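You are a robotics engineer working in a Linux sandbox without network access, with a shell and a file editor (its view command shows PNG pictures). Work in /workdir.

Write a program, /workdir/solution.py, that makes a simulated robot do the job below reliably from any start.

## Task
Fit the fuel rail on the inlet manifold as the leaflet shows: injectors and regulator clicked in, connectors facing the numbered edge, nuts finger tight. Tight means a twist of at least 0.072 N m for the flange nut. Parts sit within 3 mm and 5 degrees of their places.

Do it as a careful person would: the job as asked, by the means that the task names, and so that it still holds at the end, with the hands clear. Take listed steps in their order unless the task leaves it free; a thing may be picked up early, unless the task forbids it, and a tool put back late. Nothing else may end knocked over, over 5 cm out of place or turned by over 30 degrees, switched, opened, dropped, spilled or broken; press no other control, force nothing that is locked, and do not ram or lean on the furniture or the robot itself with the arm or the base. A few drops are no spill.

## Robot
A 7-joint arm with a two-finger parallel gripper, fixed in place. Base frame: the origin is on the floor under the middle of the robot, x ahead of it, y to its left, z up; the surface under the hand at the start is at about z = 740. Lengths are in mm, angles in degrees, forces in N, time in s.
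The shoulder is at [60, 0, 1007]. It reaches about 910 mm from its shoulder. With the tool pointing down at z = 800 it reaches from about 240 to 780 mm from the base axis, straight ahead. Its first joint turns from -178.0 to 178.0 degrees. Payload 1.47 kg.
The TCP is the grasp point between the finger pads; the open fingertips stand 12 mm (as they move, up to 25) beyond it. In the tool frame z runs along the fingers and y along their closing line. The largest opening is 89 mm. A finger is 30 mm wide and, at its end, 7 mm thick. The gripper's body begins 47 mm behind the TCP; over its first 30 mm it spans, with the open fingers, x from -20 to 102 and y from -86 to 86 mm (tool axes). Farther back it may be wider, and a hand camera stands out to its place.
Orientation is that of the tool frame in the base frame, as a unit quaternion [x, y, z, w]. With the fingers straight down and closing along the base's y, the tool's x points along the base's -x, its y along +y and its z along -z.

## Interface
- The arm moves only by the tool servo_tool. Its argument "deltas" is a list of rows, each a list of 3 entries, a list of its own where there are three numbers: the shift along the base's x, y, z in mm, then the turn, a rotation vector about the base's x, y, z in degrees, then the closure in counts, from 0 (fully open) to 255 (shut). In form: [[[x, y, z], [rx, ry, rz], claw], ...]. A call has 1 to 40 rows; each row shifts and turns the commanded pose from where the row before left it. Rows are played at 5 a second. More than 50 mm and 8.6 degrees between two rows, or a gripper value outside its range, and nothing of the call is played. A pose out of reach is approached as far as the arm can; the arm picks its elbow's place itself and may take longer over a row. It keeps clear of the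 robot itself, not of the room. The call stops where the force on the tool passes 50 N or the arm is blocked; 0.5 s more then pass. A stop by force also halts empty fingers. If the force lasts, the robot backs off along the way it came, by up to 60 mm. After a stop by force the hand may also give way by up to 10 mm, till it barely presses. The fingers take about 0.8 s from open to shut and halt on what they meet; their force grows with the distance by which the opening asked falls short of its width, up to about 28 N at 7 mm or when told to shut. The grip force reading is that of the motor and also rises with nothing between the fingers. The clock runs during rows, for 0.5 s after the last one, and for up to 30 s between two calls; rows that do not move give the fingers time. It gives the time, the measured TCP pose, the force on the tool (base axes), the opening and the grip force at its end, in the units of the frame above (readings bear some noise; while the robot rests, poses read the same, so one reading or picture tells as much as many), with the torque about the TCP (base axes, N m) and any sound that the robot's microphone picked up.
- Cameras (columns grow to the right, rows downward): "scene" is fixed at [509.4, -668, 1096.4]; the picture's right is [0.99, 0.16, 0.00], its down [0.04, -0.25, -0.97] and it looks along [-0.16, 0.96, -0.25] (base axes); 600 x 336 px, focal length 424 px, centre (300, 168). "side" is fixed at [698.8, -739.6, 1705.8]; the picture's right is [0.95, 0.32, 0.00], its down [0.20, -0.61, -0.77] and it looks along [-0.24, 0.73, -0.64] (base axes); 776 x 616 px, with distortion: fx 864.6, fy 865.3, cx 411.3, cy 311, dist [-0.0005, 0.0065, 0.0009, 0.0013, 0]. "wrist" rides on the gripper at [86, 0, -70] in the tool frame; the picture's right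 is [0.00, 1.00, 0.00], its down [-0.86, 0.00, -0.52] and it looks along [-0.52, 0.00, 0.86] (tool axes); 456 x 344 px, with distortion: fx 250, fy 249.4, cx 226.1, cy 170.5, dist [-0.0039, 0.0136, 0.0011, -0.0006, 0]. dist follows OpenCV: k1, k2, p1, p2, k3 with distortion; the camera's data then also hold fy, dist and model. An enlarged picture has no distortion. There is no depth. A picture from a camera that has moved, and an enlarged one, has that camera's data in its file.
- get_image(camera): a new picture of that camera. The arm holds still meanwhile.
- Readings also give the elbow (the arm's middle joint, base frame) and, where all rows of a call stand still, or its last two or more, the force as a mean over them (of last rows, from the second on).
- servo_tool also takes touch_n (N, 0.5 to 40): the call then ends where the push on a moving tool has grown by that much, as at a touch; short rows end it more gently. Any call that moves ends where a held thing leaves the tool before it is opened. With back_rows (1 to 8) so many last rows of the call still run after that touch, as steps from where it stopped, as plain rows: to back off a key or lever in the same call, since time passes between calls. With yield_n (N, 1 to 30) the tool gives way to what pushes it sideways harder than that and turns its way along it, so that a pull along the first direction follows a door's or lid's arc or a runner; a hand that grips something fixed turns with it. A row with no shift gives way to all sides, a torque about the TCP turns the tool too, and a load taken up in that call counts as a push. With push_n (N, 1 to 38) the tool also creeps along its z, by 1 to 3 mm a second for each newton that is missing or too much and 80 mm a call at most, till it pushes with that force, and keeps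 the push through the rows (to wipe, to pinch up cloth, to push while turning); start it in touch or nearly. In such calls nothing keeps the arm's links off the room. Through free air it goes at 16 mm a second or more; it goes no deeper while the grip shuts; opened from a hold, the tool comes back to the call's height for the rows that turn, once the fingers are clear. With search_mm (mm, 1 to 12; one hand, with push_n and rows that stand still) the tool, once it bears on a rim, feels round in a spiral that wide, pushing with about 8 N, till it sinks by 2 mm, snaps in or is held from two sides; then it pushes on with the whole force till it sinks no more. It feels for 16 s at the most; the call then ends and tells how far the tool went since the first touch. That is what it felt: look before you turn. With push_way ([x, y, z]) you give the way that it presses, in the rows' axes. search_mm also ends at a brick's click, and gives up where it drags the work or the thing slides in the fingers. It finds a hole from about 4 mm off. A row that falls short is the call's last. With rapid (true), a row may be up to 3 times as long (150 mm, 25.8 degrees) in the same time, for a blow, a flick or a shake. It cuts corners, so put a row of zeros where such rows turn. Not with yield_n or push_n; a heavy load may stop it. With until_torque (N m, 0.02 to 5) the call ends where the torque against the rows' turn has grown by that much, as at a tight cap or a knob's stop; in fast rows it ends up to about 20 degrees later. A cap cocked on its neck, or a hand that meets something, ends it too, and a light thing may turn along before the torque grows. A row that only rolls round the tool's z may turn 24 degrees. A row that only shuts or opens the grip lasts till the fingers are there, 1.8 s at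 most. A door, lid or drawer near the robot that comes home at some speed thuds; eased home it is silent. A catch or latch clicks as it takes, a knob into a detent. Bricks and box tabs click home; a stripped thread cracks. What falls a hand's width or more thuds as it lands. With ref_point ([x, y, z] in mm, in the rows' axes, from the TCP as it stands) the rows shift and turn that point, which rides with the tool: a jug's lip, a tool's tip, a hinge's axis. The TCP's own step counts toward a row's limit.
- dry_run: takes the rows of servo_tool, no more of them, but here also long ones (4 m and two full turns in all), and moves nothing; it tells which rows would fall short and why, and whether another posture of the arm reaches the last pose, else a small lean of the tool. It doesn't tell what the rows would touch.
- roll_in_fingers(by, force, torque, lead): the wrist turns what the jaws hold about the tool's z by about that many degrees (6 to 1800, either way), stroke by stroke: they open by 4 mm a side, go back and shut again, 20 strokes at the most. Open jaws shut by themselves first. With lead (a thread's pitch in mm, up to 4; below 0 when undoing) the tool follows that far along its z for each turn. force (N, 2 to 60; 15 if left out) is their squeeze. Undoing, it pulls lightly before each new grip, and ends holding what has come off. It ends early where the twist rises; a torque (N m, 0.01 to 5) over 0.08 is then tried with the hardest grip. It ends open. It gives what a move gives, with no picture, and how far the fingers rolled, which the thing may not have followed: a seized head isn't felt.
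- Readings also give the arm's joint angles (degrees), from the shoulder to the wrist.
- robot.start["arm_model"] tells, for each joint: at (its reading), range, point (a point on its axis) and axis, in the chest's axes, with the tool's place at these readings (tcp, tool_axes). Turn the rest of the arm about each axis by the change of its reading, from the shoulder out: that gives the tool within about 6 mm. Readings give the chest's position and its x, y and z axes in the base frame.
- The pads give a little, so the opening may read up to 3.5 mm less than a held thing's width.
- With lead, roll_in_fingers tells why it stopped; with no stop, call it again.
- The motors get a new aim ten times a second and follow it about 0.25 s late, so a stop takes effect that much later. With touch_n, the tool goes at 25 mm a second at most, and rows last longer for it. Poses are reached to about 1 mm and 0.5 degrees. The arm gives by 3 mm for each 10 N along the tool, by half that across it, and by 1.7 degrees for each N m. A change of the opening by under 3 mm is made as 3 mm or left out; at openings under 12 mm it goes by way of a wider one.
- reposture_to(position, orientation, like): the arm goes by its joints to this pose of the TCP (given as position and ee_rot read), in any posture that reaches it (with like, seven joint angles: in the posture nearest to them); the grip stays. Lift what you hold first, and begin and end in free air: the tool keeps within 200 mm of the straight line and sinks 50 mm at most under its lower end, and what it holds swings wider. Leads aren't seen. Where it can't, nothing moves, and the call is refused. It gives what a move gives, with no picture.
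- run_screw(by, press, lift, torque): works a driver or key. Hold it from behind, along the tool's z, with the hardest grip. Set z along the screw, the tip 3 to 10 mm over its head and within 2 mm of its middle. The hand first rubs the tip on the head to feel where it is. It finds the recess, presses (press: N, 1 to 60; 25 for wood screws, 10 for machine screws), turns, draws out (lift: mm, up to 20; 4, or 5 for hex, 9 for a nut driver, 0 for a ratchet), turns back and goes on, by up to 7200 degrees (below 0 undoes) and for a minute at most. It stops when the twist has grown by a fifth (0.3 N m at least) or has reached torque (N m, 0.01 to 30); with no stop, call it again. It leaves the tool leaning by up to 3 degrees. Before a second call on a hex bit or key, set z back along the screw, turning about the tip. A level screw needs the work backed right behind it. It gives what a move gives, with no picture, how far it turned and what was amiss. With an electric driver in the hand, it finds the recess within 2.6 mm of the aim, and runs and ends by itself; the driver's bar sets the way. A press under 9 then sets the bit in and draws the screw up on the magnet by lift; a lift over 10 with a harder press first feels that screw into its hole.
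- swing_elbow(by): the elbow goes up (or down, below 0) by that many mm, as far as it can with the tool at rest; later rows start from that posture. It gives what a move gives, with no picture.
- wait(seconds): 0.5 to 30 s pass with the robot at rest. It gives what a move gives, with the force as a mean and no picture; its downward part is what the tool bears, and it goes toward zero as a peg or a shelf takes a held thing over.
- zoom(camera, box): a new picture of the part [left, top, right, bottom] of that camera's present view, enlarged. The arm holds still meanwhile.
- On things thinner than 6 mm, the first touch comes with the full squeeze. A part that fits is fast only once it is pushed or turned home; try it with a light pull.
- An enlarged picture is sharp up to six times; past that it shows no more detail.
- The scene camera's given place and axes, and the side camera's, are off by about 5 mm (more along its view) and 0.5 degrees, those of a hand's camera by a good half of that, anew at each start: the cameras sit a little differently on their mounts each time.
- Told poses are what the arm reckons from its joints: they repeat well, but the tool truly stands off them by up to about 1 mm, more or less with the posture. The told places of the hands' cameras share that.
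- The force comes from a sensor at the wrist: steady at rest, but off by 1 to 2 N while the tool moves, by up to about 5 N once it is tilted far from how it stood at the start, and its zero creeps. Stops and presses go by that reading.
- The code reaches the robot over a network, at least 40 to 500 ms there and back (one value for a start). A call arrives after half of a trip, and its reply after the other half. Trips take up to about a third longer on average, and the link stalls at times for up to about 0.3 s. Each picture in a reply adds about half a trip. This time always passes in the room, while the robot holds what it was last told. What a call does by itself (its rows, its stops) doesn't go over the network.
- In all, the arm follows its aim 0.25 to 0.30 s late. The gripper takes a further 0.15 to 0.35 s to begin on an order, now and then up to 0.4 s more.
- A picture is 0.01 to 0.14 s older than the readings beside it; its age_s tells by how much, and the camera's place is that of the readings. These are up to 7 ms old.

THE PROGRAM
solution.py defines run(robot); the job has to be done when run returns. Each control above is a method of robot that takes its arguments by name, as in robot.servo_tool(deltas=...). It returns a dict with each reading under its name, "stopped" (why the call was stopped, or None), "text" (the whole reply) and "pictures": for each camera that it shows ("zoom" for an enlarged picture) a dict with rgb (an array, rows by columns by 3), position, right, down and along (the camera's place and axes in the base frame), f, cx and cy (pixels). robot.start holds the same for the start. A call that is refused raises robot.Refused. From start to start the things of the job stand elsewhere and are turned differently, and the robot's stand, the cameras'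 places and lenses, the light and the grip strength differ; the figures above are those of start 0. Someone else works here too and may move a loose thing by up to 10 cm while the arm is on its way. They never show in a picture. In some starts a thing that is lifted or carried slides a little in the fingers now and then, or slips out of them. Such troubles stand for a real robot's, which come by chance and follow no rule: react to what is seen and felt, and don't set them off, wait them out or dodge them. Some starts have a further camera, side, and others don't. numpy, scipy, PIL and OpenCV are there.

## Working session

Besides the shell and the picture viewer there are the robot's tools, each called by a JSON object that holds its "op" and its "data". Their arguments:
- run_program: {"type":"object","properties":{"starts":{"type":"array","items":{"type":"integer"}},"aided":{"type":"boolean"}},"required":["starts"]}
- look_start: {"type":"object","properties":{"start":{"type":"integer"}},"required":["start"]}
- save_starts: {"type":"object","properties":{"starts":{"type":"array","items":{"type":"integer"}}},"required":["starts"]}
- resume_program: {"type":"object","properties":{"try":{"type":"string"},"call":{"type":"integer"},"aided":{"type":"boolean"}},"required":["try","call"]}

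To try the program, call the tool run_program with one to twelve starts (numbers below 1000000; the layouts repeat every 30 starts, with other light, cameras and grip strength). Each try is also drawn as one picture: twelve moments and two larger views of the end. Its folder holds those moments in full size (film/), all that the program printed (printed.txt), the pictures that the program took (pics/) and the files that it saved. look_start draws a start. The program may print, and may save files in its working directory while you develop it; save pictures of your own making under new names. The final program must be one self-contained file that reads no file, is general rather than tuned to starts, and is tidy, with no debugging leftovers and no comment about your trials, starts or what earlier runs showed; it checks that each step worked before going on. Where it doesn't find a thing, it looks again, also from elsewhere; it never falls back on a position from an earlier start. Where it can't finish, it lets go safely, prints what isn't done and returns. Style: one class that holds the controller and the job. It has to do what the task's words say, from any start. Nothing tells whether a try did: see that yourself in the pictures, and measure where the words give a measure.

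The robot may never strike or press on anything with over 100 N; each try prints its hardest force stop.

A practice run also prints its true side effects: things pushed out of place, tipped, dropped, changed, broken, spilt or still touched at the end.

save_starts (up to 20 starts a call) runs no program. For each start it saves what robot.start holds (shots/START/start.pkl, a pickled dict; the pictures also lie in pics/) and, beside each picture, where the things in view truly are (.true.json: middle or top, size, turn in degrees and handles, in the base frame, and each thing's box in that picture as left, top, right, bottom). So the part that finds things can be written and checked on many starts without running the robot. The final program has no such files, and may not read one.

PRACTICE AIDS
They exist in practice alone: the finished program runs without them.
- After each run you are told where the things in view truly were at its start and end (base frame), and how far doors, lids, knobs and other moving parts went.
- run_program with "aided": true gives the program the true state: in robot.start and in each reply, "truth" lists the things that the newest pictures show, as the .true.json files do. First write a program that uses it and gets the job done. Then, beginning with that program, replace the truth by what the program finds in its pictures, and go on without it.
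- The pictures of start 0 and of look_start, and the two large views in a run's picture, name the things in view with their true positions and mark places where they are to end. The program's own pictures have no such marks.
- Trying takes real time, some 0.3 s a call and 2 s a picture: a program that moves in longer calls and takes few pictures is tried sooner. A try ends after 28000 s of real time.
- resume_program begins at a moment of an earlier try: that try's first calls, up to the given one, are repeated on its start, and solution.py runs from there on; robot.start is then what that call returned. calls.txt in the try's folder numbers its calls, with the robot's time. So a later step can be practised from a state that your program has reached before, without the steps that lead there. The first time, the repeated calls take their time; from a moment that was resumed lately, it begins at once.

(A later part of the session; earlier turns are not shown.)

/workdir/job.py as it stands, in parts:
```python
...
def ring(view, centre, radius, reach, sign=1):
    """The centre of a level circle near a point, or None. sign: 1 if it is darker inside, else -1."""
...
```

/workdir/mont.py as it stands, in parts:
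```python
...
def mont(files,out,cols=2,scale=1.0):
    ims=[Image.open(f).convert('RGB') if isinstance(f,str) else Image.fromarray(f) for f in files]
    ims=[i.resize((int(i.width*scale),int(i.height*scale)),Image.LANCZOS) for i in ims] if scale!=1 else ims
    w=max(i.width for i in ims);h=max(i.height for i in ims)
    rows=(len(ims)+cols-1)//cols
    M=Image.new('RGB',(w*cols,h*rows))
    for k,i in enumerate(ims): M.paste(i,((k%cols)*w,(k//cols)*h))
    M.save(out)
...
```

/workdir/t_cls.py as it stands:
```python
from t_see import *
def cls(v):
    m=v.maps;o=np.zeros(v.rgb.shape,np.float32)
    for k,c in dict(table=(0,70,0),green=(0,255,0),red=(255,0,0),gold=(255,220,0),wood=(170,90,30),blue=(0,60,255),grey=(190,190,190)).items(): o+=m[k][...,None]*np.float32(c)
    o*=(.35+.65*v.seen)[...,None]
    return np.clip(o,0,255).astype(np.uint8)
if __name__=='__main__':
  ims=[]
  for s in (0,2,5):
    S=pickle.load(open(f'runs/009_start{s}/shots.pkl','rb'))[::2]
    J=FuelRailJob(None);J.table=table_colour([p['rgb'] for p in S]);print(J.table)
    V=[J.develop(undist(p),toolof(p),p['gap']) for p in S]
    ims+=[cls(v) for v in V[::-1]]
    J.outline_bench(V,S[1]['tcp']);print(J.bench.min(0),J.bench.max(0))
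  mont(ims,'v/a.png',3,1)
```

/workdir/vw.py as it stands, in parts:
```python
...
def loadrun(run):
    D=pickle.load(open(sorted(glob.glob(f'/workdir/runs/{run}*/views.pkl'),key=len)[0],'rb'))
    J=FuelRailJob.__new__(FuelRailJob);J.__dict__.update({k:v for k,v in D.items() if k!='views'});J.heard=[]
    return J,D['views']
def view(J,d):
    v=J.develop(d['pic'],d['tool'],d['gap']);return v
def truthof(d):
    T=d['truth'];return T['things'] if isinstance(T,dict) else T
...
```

```bash
cd /workdir && cat harness.py && cat t_sm2.py && cat t_ih3.py && cat vw.py && cat t_sm.py
```

```text
import sys,time,pickle,traceback,os
sys.path.insert(0,'/workdir')
import numpy as np, cv2, job
from job import *
from t_see import draw,terr
def r1(x): return np.round(np.asarray(x,float),1).tolist()
def desc(t):
    return f"{t.kind}@{r1(middle(t))} ax{np.round(t.pose[:3,2],2).tolist()} yaw{heading(t.pose[:3,0]):.1f} m{getattr(t,'match',0):.2f} s{t.score:.2f}"+(f" sh{t.shade:.2f}" if t.kind in('nut','spacer') and hasattr(t,'shade') else '')
class Spy:
    def __init__(s,r): s.r=r; s.n=0; s.start=r.start; s.Refused=r.Refused; s.truth=None
    def __getattr__(s,k):
        f=getattr(s.r,k)
        def g(**kw):
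            s.n+=1; o=f(**kw)
            if o.get('truth'): s.truth=o['truth']
            return o
        return g
class Dbg(FuelRailJob):
    def log(s,*a):
        with open('log.txt','a') as f: print(f"[{s.robot.n} {s.reply['time']:.0f}s]",*a,file=f)
    def setup(s): s.views=[]; s.calls=[]; s.depth=0; s.t0=time.time()
    def develop(s,p,tool,gap):
        v=super().develop(p,tool,gap); s.views.append(dict(pic={k:p[k] for k in ('rgb','right','down','along','position','f','cx','cy')},tool=tool,gap=gap,n=s.robot.n,truth=s.robot.truth,things=pickle.dumps(s.things),held=pickle.dumps(s.held))); return v
    def note(s,r):
        s.reply=r; o=r['stopped']
        if (o and 'changed by as much' not in o and 'it sank' not in o) or r.get('heard'): s.log('   !',(o or '')[:60],r.get('heard'),[k[:30] for k in r if 'reach' in k],r['position'],'F',r['contact_force'],'gap',r['finger_gap'])
        s.calls.append((s.robot.n,{k:v for k,v in r.items() if k not in ('pictures','truth')}))
        return super().note(r)
    def travel(s,g):
        try: super().travel(g)
        finally:
            q=s.solve(s.tool[None])[0][0]; d=np.array(s.reply['joint angles'])-q
            if abs(d).max()>60: s.log('   posture',r1(s.reply['joint angles']),r1(q))
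    def alltruth(s): return [t for d in s.views[-7:] if d['truth'] for t in (d['truth']['things'] if isinstance(d['truth'],dict) else d['truth'])]
    def state(s): return {k:getattr(s,k) for k in ('things','mount','table','bench','manifold','held','parked','claw','mirages','arm','chest','shoulder','lens')}
    def snap(s): pickle.dump(s.state(),open(f'state_{s.robot.n}.pkl','wb'))
    def dump(s):
        pickle.dump(dict(views=s.views,calls=s.calls,**s.state()),open('views.pkl','wb')); print('real',round(time.time()-s.t0),'calls',s.robot.n,'pics',len(s.views),'cpu',round(time.process_time()))
def wrap_(name,after=None,snap=False):
    if not hasattr(FuelRailJob,name): return
    def f(s,*a,**k):
        if snap: s.snap(); s.log('>>',name,*[r1(x) if isinstance(x,np.ndarray) and x.ndim==1 else x for x in a if isinstance(x,str) or (isinstance(x,np.ndarray) and x.ndim==1)])
        o=getattr(FuelRailJob,name)(s,*a,**k)
        if after: s.log(name,after(s,o,*a))
        return o
    setattr(Dbg,name,f)
wrap_('find_manifold',lambda s,o:desc(s.manifold))
wrap_('calibrate',lambda s,o:(r1(s.mount[:3,3]),np.round(spin(np.eye(4),s.mount),2).tolist(),r1(s.manifold.pose[:3,3]),r1(heading(s.manifold.pose[:3,0]))))
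wrap_('survey',lambda s,o,*a:' '.join(f'{t.kind[:3]}{terr(t,s.alltruth()):.0f}' for t in s.things if not t.fixed))
wrap_('examine',lambda s,o,*a:o and desc(o))
wrap_('find_ring',lambda s,o,p,*a:r1(o-p))
wrap_('take',lambda s,o,p,g:f'{p.kind} gap {s.gap} w {g.width} cost {g.cost:.1f} z {np.round(g.tool[:3,2],2).tolist()} err {r1((s.tool-g.tool)[:3,3])}')
#wrap_('insert',lambda s,o,p,d:r1((s.tool@s.held.grip-p)[:3,3]))
wrap_('put_down',lambda s,o,p:r1((o.pose-p)[:3,3]))
for n in ('fit_injector','fit_spacer','fit_rail','fit_nut','fit_regulator'): wrap_(n,None,True)
def make(robot,state=None):
    sp=Spy(robot)
    job.print=lambda *a:(J.log(*a),str(a[0]).startswith(' ') or print(f'[{sp.n}]',*a))
    if state is None:
        J=Dbg.__new__(Dbg); J.setup(); J.__init__(sp)
    else:
        J=Dbg.__new__(Dbg); J.setup(); J.robot=sp; J.__dict__.update(pickle.load(open('/workdir/runs/'+state,'rb'))); J.heard=[]
        sp.n=int(state.split('_')[-1][:-4]); J.note(sp.wait(seconds=.5))
    return J
def guard(J,f):
    try: f()
    except Exception: print(traceback.format_exc()[-500:])
    finally: J.dump()
from t_sm import *
def spots(views,masks,grid,step):
    maps=mosaic(views,masks,['grey','grey tint','light','table'],grid)
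    light=np.log(maps['light']+5);tint=maps['grey tint']
    def at(im,r,ang): return np.roll(im,np.int32(np.round(r/step*np.array([np.sin(ang),np.cos(ang)]))),(0,1))
    A=np.arange(16)*np.pi/8
    light=cv2.GaussianBlur(light,(0,0),1/step);tint=cv2.GaussianBlur(tint,(0,0),1/step)
    d=np.array([np.minimum(abs(at(light,6,a)-at(light,14,a)),.4)+3*np.clip(at(tint,6,a)-at(tint,14,a),0,.25) for a in A])
    grey=np.mean([at(maps['grey'],6,a) for a in A],0)
    sh=np.mean([at(light,6,a)-at(light,14,a) for a in A],0)
    return np.sort(d,0)[4]*ramp(grey,.2,.7)*ramp(np.mean([at(maps['table'],15,a) for a in A],0),.15,.55),sh
if __name__=='__main__':
  for run in sys.argv[1:]:
    for n,(J,W,T) in enumerate(surveys(run)):
        if n>1: break
        t0=time.time();c=J.manifold.pose[:3,3];step=1.5;g=level_grid(np.array([c[0],c[1],752]),750,step)
        J.things=[t for t in J.things if t.kind not in TINY]
        S,sh=spots(W,[J.uncovered(v,'nut') for v in W],g,step);m=np.zeros_like(S);paint(m,(J.bench-g[0,0,:2])/step,1);S*=m;o=[]
        TT=[t for t in T if t['name'] in('flange nut','rail spacer') and t['centre'][2]<760]
        for k in range(7):
            r,cc=np.unravel_index(S.argmax(),S.shape);p=g[r,cc];t=min(TT,key=lambda t:norm(p[:2]-t['centre'][:2]));e=norm(p[:2]-t['centre'][:2])
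            o.append(f"{t['name'][-3:] if e<8 else '---'} {S.max():.2f}({sh[r,cc]:+.1f})");cv2.circle(S,(int(cc),int(r)),10,0,-1)
        print(run,len(TT),f'{time.time()-t0:.1f}s',' '.join(o))
from vw import *
from harness import r1
def creases(v):
    layers=[np.log(v.maps['light']+6),2*v.maps['grey tint']]
    g=np.sqrt(sum(np.gradient(cv2.GaussianBlur(l,(0,0),2.0),axis=0)**2 for l in layers))
    g=g/(g+0.02)
    return np.float32(g-cv2.GaussianBlur(g,(0,0),8))
def held_pairs(run):
    J,V=loadrun(run);ref=None
    for i,d in enumerate(V):
        h=pickle.loads(d['held'])
        if not h: ref=None;continue
        if ref is None: ref=d;continue
        if abs(d['pic']['f']-ref['pic']['f'])<1 and abs(d['pic']['cy']-ref['pic']['cy'])<1: yield J,i,h,ref,d
def compare(J,h,ref,d):
    a,b=view(J,ref),view(J,d);m=np.zeros_like(a.seen);P=ref['tool']@h.grip
    for s in SHAPES[h.kind]: paint(m,project(a,apply(P,s.corners)),1)
    m=cv2.dilate(m,np.ones((7,1),np.uint8));tip=fingertip(d['gap'])
    for sgn in(-1,1): paint(m,project(a,apply(ref['tool'],list(product((-15,15),(sgn*(d['gap']/2-1.5),sgn*(d['gap']/2+30)),(tip,tip-50))))),0)
    A,B=creases(a)[m>0],creases(b);S=np.arange(-60,61)
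    C=np.array([np.corrcoef(A,np.roll(B,k,0)[m>0])[0,1] for k in S])
    return a,b,m,S,C
if __name__=='__main__':
  ims=[]
  for run in sys.argv[1:]:
    o=[]
    for J,i,h,ref,d in held_pairs(run):
        a,b,m,S,C=compare(J,h,ref,d)
        o.append(f"{h.kind[:3]}{round(d['gap'])}#{i} {S[C.argmax()]}:{C.max():.2f}/{C[abs(S-S[C.argmax()])>14].max():.2f}")
        if (h.kind!='injector' or C.max()<.45) and len(ims)<12: ims+=[np.clip(255*(v.rgb/255.)**.55*(.6+.4*m[...,None]),0,255).astype(np.uint8)[:,110:346] for v in (a,b)]
    print(run,'; '.join(o))
  if ims: mont(ims,'v/a.png',12,.58)
import sys,glob
from t_see import *
from t_cls import cls
def loadrun(run):
    D=pickle.load(open(sorted(glob.glob(f'/workdir/runs/{run}*/views.pkl'),key=len)[0],'rb'))
    J=FuelRailJob.__new__(FuelRailJob);J.__dict__.update({k:v for k,v in D.items() if k!='views'});J.heard=[]
    return J,D['views']
def view(J,d):
    v=J.develop(d['pic'],d['tool'],d['gap']);return v
def truthof(d):
    T=d['truth'];return T['things'] if isinstance(T,dict) else T
if __name__=='__main__':
    J,V=loadrun(sys.argv[1]);idx=eval(sys.argv[2]);mode=sys.argv[5] if len(sys.argv)>5 else 'o';ims=[]
    print(len(V),[(i,V[i]['n']) for i in idx])
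    for i in idx:
        v=view(J,V[i]);j=i%len(V)
        th=pickle.loads(V[j+1]['things']) if j+1<len(V) else J.things
        if 'f' in mode: th=J.things
        if 'o' in mode or 'f' in mode: ims.append(draw(v,[t for t in th if t.kind!='manifold' or 'm' in mode]))
        if 'r' in mode: ims.append(np.clip(255*(v.rgb/255.)**.75,0,255).astype(np.uint8))
        if 'c' in mode: ims.append(cls(v))
    mont(ims,'v/a.png',int(sys.argv[3]),float(sys.argv[4]))
from vw import *
from harness import desc,r1
def surveys(run):
    J,V=loadrun(run);k=[i for i,d in enumerate(V) if abs(d['tool'][2,3]-1060)<4 and d['pic']['f']<300]
    for a in range(0,len(k)-6,7):
        g=k[a:a+7]
        if g[-1]-g[0]!=6: continue
        W=[view(J,V[i]) for i in g];T=list({(t['name'],tuple(t['centre'])):t for i in g for t in truthof(V[i])}.values())
        J.things=pickle.loads(V[g[-1]+1]['things']) if g[-1]+1<len(V) else J.things
        yield J,W,T
if __name__=='__main__':
  ims=[]
  for run in ['015_start3','015_start7','015_start12','015_start9']:
    J,W,T=next(surveys(run))
    for t in T:
        if t['name'] in('flange nut','rail spacer'):
            c=np.array(t['centre']);g=level_grid(c,30,.5)
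            for v in W: v.maps.update(r=v.rgb[...,0].astype(np.float32),g=v.rgb[...,1].astype(np.float32),b=v.rgb[...,2].astype(np.float32))
            m=mosaic(W,[v.seen for v in W],['r','g','b','grey','table'],g)
            ims.append(np.vstack([np.clip(255*(np.dstack([m['r'],m['g'],m['b']])/255)**.7,0,255),np.dstack([m['grey']*255,m['table']*120+m['grey']*135,m['grey']*255])]).astype(np.uint8))
  mont(ims,'v/a.png',16,.85)
```

View /workdir/start0/pics/000_side.png

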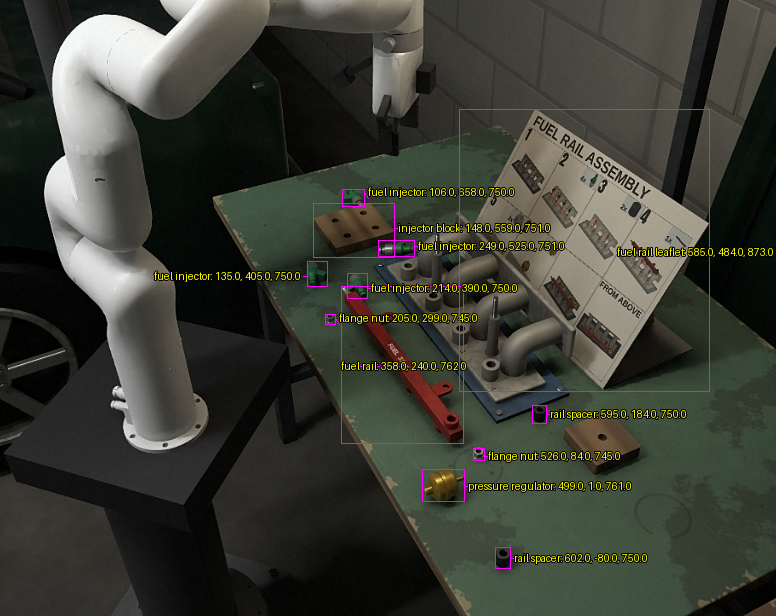

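```bash
cd /workdir && cat runs/015_start7/log.txt | tail -70; ls runs/015_start3; cat t_tr.py; cat t_see.py; cat t_pl.py
```

```text
[272 668s]   ins [ 1.4 -0.1  6.5] [ 0.   0.1 -0.3] [0.6, 0.2, -0.1]
[273 672s]   ins [ 1.8 -0.1  1. ] [ 0.  -0.  -0.3] [0.0, -0.3, 5.9]
[274 676s]    !  snap [] [522.9, -98.0, 819.6] F [-3.7, 0.3, 20.3] gap 21.1
[274 676s]   press ['snap'] [-0.2 -0.3 -1. ] [-0.  -0.2 -0. ] [-3.7, 0.3, 20.3] [0.06, 0.2, 0.04]
[276 680s]   pull True [0. 0. 0.] [0.3, 0.0, -0.6]
[284 692s] examine injector@[520.9, -97.4, 806.0] ax[-0.0, 0.0, 1.0] yaw-90.3 m0.00 s0.83
[284 692s]   off [0.5 0.2 0.1] 0.4
[284 692s] >> fit_injector [144.8, 0.0, 45.0]
[292 715s] examine injector@[627.4, 183.7, 750.5] ax[0.29, -0.96, -0.0] yaw-163.1 m0.71 s0.80
[292 715s]   plan 55.6 True
[298 728s] take injector gap 20.9 w 21 cost 14.0 z [0.07, 0.02, -1.0] err [0.6, 0.5, 0.3]
[303 746s] put_down [0.2, 0.4, 0.1]
[308 755s] examine injector@[376.8, 437.3, 750.7] ax[-0.97, 0.24, 0.0] yaw-103.9 m0.00 s0.92
[308 755s]   plan 52.4 True
[314 772s] take injector gap 66.7 w 67 cost 12.3 z [-0.06, -0.25, -0.97] err [0.2, -0.1, 0.3]
[319 784s] put_down [-0.1, -0.3, -0.1]
[325 793s] examine injector@[378.0, 436.4, 750.5] ax[-0.97, 0.23, -0.0] yaw-103.1 m0.00 s0.89
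[325 793s]   plan 27.6 False
[332 810s] take injector gap 37.2 w 37.4 cost 16.7 z [0.27, 0.03, -0.96] err [0.1, 0.3, 0.7]
[334 815s]    ! stopped in row 6: the held thing left the tool; the commande None [] [393.8, 425.4, 814.4] F [0.1, 0.5, -0.3] gap 0.0
[334 815s] Trying again: the injector slipped.
[355 856s] survey inj1 reg0 rai2 reg4 inj1 spa0 spa1 nut4 nut316 nut208
[355 856s] >> fit_injector [144.8, 0.0, 45.0]
[363 875s] examine injector@[363.6, 429.5, 750.5] ax[-0.95, -0.32, 0.0] yaw-71.2 m0.83 s0.88
[363 875s]   plan 27.2 False
[370 893s] take injector gap 37.2 w 37.4 cost 16.1 z [0.28, -0.02, -0.96] err [-0.2, 0.0, 0.9]
[371 896s]    ! stopped in row 4: the held thing left the tool; the commande None [] [358.1, 438.8, 812.5] F [-0.1, 0.1, -0.5] gap 0.0
[371 896s] Trying again: the injector slipped.
[392 937s] survey inj1 reg0 rai2 reg4 inj1 spa1 spa1 nut3 nut317
[392 937s] >> fit_injector [144.8, 0.0, 45.0]
[402 959s] examine injector@[380.2, 448.4, 750.5] ax[-1.0, 0.05, 0.0] yaw-92.6 m0.75 s0.89
[402 959s]   plan 24.3 False
[409 976s] take injector gap 37.2 w 37.4 cost 13.2 z [0.25, -0.12, -0.96] err [0.5, 0.5, 0.2]
[415 995s]   ins [ 0.2 -0.7  9.6] [-0.1 -0.1  0.1] [1.9, 1.8, -1.1]
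[416 999s]   ins [ 0.3 -0.1  0.6] [-0.6 -1.  -0.1] [1.3, 1.4, 6.3]
[423 1014s] examine injector@[533.7, 324.0, 783.7] ax[-0.0, -0.0, 1.0] yaw-60.1 m0.00 s0.85
[429 1025s] take injector gap 21.6 w 21 cost 1.9 z [0.0, 0.0, -1.0] err [-0.1, 0.0, 0.3]
[433 1035s] find_ring [-0.1, 0.5, 0.0]
[437 1044s]   ins [ 0.5 -0.6  1.1] [ 0.3 -0.2  0.2] [-0.1, -0.1, 0.8]
[438 1049s]    !  snap [] [521.2, -193.8, 819.2] F [-2.9, 0.9, 20.2] gap 20.9
[438 1049s]   press ['snap'] [ 0.   0.2 -1.5] [-0.2 -0.2 -0.1] [-2.9, 0.9, 20.2] [0.16, 0.1, -0.01]
[440 1052s]   pull True [0. 0. 0.] [-0.3, 0.0, -0.1]
[449 1065s] examine injector@[521.3, -193.4, 806.3] ax[-0.01, -0.01, 1.0] yaw-81.2 m0.00 s0.83
[449 1065s]   off [0.7 0.1 0.4] -8.8
[456 1078s] take injector gap 21.1 w 21 cost 3.4 z [0.01, 0.01, -1.0] err [-0.1, -0.7, 0.6]
[457 1080s]    !  pop [] [520.8, -193.8, 820.2] F [0.3, -0.9, 0.4] gap 21.1
[457 1080s]   twist [0.03, 0.0, 0.02] None
[458 1082s]    !  snap [] [520.8, -193.8, 820.2] F [0.0, -0.3, 0.3] gap 34.8
[466 1093s] examine injector@[520.9, -192.9, 806.0] ax[-0.01, -0.01, 1.0] yaw-89.0 m0.00 s0.81
[466 1093s]   off [0.5 0.7 0.1] -0.9
[466 1093s] >> fit_spacer [-96.5, 32.2, 133.5]
[473 1106s] examine spacer@[671.3, -291.2, 750.0] ax[0.0, -0.0, 1.0] yaw10.2 m0.74 s0.56 sh0.33
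[473 1106s]   plan 3.1 False
[479 1117s] take spacer gap 18.7 w 19 cost 1.7 z [-0.0, 0.0, -1.0] err [1.3, -0.3, 0.3]
[482 1124s] find_ring [-0.2, -1.0, 0.0]
[485 1131s]   ins [ 0.3 -0.6 37.6] [0.  0.1 0.1] [-0.5, -0.1, 0.5]
[486 1135s]   ins [0.2 0.  4.7] [0.  0.1 0.1] [0.0, 0.2, 0.2]
[487 1141s]   ins [-1.6 -0.6 -0.8] [ 0.3 -0.9  0.4] [0.9, 0.2, 0.2]
[489 1145s] >> fit_spacer [96.5, 32.2, 133.5]
[494 1156s] examine None
[494 1156s] Trying again: the spacer is not where it was seen.
[513 1191s] survey inj2 reg0 rai2 reg2 nut3 nut317 nut2
[513 1191s] >> fit_spacer [96.5, 32.2, 133.5]
[513 1191s] Trying again: no spacer can be taken.
[532 1232s] survey inj1 reg0 rai2 reg4 nut317 nut4 nut4
[532 1232s] >> fit_spacer [96.5, 32.2, 133.5]
[532 1232s] Trying again: no spacer can be taken.
[552 1275s] survey inj2 reg0 rai2 reg4 nut3 nut318
[552 1275s] >> fit_spacer [96.5, 32.2, 133.5]
[552 1275s] Trying again: no spacer can be taken.
calls.txt
film
film.png
log.txt
pics
printed.txt
solution.py
state_157.pkl
state_228.pkl
state_317.pkl
state_32.pkl
state_391.pkl
state_429.pkl
state_449.pkl
state_474.pkl
state_496.pkl
state_517.pkl
state_544.pkl
state_572.pkl
state_598.pkl
state_88.pkl
views.pkl
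from vw import *
from harness import r1
J,V=loadrun(sys.argv[1]);name=NAMES[sys.argv[2]]
for i in eval(sys.argv[3]):
    d=V[i];h=pickle.loads(d['held']);T=[x for x in truthof(d) if x['name']==name]
    if not T: print(i,'none');continue
    x=min(T,key=lambda x:norm(x['centre']-d['tool'][:3,3]));s=''
    if h:
        P=d['tool']@h.grip;c=apply(P,(0,-8.1,33.5) if h.kind=='injector' else (CORNERS[h.kind].min(0)+CORNERS[h.kind].max(0))/2);s=f"held {r1(c)} yaw {heading(P[:3,0]):.1f} tilt {np.degrees(np.arccos(min(1,P[2,2]))):.1f} err {r1(x['centre']-c)}"
    print(i,d['n'],'gap',d['gap'],'truth',x['centre'],x['yaw'],x.get('tilt'),s)
import pickle,sys,time,numpy as np,cv2
from job import *
from mont import mont
def undist(p):
    if 'dist' not in p: return p
    K=np.array([[p['f'],0,p['cx']],[0,p['fy'],p['cy']],[0,0,1]]);K2=K.copy();K2[1,1]=p['f']
    q=dict(p);q['rgb']=cv2.undistort(p['rgb'],K,np.array(p['dist']),None,K2);return q
def toolof(p):
    T=np.eye(4);T[:3,:3]=p['R'];T[:3,3]=p['tcp'];return T
def draw(view,things,k=1):
    im=cv2.resize(view.rgb,None,fx=k,fy=k,interpolation=cv2.INTER_CUBIC); im=np.clip(255*(im/255.)**.75,0,255).astype(np.uint8)
    for t in things:
        for s in SHAPES[t.kind]:
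            P=apply(t.pose,s.corners)
            if apply(inv(view.pose),P)[:,2].min()<10: continue
            uv=(project(view,P)+.5)*k-.5
            cv2.polylines(im,[cv2.convexHull(np.int32(uv*8))],True,(255,0,255) if t.kind=='nut' else (255,255,0),1,cv2.LINE_AA,3)
    return im
NAMES={'injector':'fuel injector','rail':'fuel rail','regulator':'pressure regulator','nut':'flange nut','spacer':'rail spacer','leaflet':'fuel rail leaflet'}
def terr(t,T):
    c=apply(t.pose,(CORNERS[t.kind].min(0)+CORNERS[t.kind].max(0))/2)
    L=[x for x in T if x['name']==NAMES.get(t.kind,t.kind)]
    return min([norm(c[:2]-x['centre'][:2]) for x in L],default=-1)
if __name__=='__main__':
  ims=[]
  for s in eval(sys.argv[1]):
    S=pickle.load(open(f'runs/009_start{s}/shots.pkl','rb'))[::2]
    T=sum([p['truth']['things'] if isinstance(p['truth'],dict) else p['truth'] for p in S],[])
    J=FuelRailJob(None);J.table=table_colour([p['rgb'] for p in S])
    V=[J.develop(undist(p),toolof(p),p['gap']) for p in S]
    c=S[1]['tcp'];J.outline_bench(V,c)
    print('start',s)
    for kind in LOOKS:
        t0=time.time();F=J.search(kind,V,c,700)
        print('  ',kind,f'{time.time()-t0:.1f}s',[(round(t.match,2),round(t.score,2),round(float(terr(t,T))))+((round(float(t.shade),2),) if kind in ('nut','spacer') else ()) for t in F])
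        F=F[:LOOKS[kind].count]
        if kind=='manifold': F[0].fixed=True
        if kind!='spacer': J.things+=F
    ims+=[draw(v,J.things) for v in V[::-1]]
  mont(ims,'v/a.png',3,1.2)
from t_sm import *
J,W,T=list(surveys('015_start9'))[1]
p=J.all_of('injector')[0];print(desc(p),norm((middle(p)-J.shoulder)[:2]),r1(apply(inv(J.manifold.pose),middle(p))))
for point,directions,width,cost in PINCHES['injector']:
    centre=apply(p.pose,point)
    for closing in np.array(directions)@p.pose[:3,:3].T:
        if abs(closing[2])>.3: continue
        down=unit(closing*closing[2]-UP);base=frame(np.cross(closing,down),closing,down,centre)
        tools=base@turn(y=np.array([-30,-15,-7,0,7,15,30]))@shift(0,0,5-fingertip(width))
        q,st=J.solve(tools)
        print(width,r1(closing),'room',np.round(J.clearance(tools,width+7,J.others(p))),'elbow',np.round(np.where(np.isfinite(st),q[:,3],-q[:,3])),'arm',np.round(J.arm_clearance(q)).min())
print(J.arm['range'].tolist(), J.arm['point'].round(1).tolist(),J.arm['at'])
```

```bash
cd /workdir && sed -n '/fit_spacer/,$p' runs/015_start3/log.txt | cut -c1-200; cat > t_tn.py <<'E'
from vw import *
from harness import r1,desc
def tiny_pairs(run):
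    J,V=loadrun(run)
    for i in range(len(V)-1):
        a,b=V[i],V[i+1]
        if pickle.loads(a['held']) or a['pic']['f']<600 or abs(a['pic']['f']-b['pic']['f'])>.25*a['pic']['f'] or b['n']-a['n']>4: continue
        va,vb=view(J,a),view(J,b)
        def hit(v):
            r=v.pose[:3,:3]@np.array([*((np.array([228,172])-v.centre)/v.f),1]);return v.pose[:3,3]+r*(750-v.pose[2,3])/r[2]
        if norm(hit(va)-hit(vb))>8: continue
        c=(hit(va)+hit(vb))/2
        if norm(c-va.pose[:3,3])*172/va.f>36: continue
        yield J,i,va,vb,c,truthof(a)
if __name__=='__main__':
  ims=[]
  for run in sys.argv[1:]:
    for J,i,a,b,c,T in tiny_pairs(run):
        t=min(T,key=lambda t:norm(c-t['centre']));o=[]
        for nm,h,r in(('nut',10,4.4),('sp',20,5.5),('sp',20,4.5)):
            R=[ring(v,np.array([c[0],c[1],740+h]),r,8) for v in (a,b)]
            o.append(f"{nm}{r}:"+('none'+str([x is not None for x in R]) if any(x is None for x in R) else f"{norm(R[0]-R[1]):.1f} e{norm(((R[0]+R[1])/2-t['centre'])[:2]):.1f}"))
        print(run,i,t['name'],round(norm(c-t['centre'])),o)
        ims+=[np.clip(255*(v.rgb/255.)**.6,0,255).astype(np.uint8)[:,56:400] for v in(a,b)]
  mont(ims,'v/a.png',8,.5)
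E
python3 t_tn.py 015_start3 015_start7 015_start12 015_start9
```

```text
[391 926s] >> fit_spacer [-96.5, 32.2, 133.5]
[397 938s] examine spacer@[765.3, -117.5, 750.0] ax[0.0, 0.0, 1.0] yaw6.3 m0.60 s0.44 sh0.32
[397 938s]   plan 4.0 False
[403 949s] take spacer gap 18.9 w 19 cost 2.5 z [-0.0, -0.0, -1.0] err [1.0, -0.1, 0.6]
[404 951s] Trying again: no clear way for the hand.
[411 970s] put_down [0.7, 0.1, -0.2]
[429 1001s] survey inj1 reg1 rai1 reg4 spa1 spa217 spa262 nut3 nut241 nut246 nut1
[429 1001s] >> fit_spacer [-96.5, 32.2, 133.5]
[434 1021s] examine spacer@[598.7, -308.4, 750.0] ax[0.0, 0.0, 1.0] yaw9.0 m0.75 s0.55 sh0.32
[434 1021s]   plan 3.2 False
[440 1032s] take spacer gap 18.9 w 19 cost 1.7 z [-0.0, -0.0, -1.0] err [0.0, -0.3, -0.4]
[443 1040s] find_ring [0.1, -0.8, 0.0]
[446 1046s]   ins [ 0.5 -0.3 37.4] [-0.   0.1 -0.3] [-0.1, 0.9, 0.2]
[447 1050s]   ins [-0.1 -0.7  2.6] [-0.   0.2 -0.3] [0.1, 0.8, 0.1]
[449 1053s] >> fit_spacer [96.5, 32.2, 133.5]
[454 1070s] examine None
[454 1070s] Trying again: the spacer is not where it was seen.
[474 1105s] survey inj1 reg1 rai1 reg4 spa303 spa1 nut2 nut241 nut1 nut253
[474 1105s] >> fit_spacer [96.5, 32.2, 133.5]
[481 1124s] examine spacer@[532.1, -238.5, 750.0] ax[0.0, 0.0, 1.0] yaw3.4 m0.61 s0.57 sh0.49
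[481 1124s]   plan 5.2 False
[488 1136s] take spacer gap 18.3 w 19 cost 3.8 z [-0.0, -0.0, -1.0] err [-0.1, -0.1, 0.1]
[491 1142s] find_ring [-0.1, 0.2, 0.0]
[494 1152s]   ins [ 0.5  0.4 -1.3] [-0.1 -0.1  0.2] [0.1, 0.8, 0.8]
[496 1156s] >> fit_rail
[501 1166s] examine rail@[413.9, 124.9, 761.9] ax[0.0, 0.0, 1.0] yaw100.6 m0.76 s0.91
[501 1166s]   plan 10.0 False
[507 1177s] take rail gap 22.8 w 22 cost 8.8 z [0.0, 0.0, -1.0] err [0.4, 0.7, -0.2]
[511 1193s]   ins [ 0.1 -0.3  6.3] [ 0.  -0.  -0.2] [-0.2, 0.6, -3.4]
[512 1197s]   ins [-0.6 -0.6 -0.4] [ 0.4  0.1 -0.1] [-0.8, 0.4, 4.6]
[513 1202s]   press [] [ 0.2  0.2 -0.1] [ 0.1 -0.6 -0. ] [-3.4, 0.4, 18.8] [-0.07, 0.18, 0.1]
[515 1206s]   pull True [ 0.  -0.4  0.5] [4.7, 1.6, -2.4]
[517 1211s] >> fit_nut [-96.5, 32.2, 133.5]
[522 1221s] examine None
[522 1221s] Trying again: the nut is not where it was seen.
[544 1259s] survey inj1 reg1 reg3 spa571 nut3 nut1 nut246 nut253
[544 1259s] >> fit_nut [-96.5, 32.2, 133.5]
[551 1276s] examine None
[551 1276s] Trying again: the nut is not where it was seen.
[572 1312s] survey inj1 reg1 reg3 spa570 nut3 nut1 nut253 nut242
[572 1312s] >> fit_nut [-96.5, 32.2, 133.5]
[579 1330s] examine None
[579 1330s] Trying again: the nut is not where it was seen.
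[598 1363s] survey inj1 reg1 reg3 nut2 nut1 nut253
[598 1363s] >> fit_nut [-96.5, 32.2, 133.5]
[605 1381s] examine None
[605 1381s] Trying again: the nut is not where it was seen.
015_start3 91 rail spacer 3 ['nut4.4:none[False, False]', 'sp5.5:0.5 e0.6', 'sp4.5:none[False, True]']
015_start3 101 rail spacer 4 ['nut4.4:none[False, True]', 'sp5.5:1.0 e0.7', 'sp4.5:0.5 e0.7']
015_start3 115 rail spacer 3 ['nut4.4:4.9 e0.6', 'sp5.5:0.8 e1.0', 'sp4.5:0.8 e1.3']
015_start3 124 flange nut 241 ['nut4.4:none[False, True]', 'sp5.5:none[False, False]', 'sp4.5:none[False, False]']
015_start3 133 flange nut 244 ['nut4.4:none[False, False]', 'sp5.5:none[False, False]', 'sp4.5:none[False, False]']
015_start3 142 flange nut 242 ['nut4.4:none[False, False]', 'sp5.5:none[False, False]', 'sp4.5:none[False, False]']
015_start3 151 flange nut 252 ['nut4.4:none[False, False]', 'sp5.5:none[False, False]', 'sp4.5:none[False, False]']
015_start7 120 rail spacer 4 ['nut4.4:5.0 e2.5', 'sp5.5:0.9 e1.1', 'sp4.5:0.7 e1.0']
015_start7 125 rail spacer 6 ['nut4.4:6.1 e5.0', 'sp5.5:1.0 e1.1', 'sp4.5:0.2 e0.5']
```

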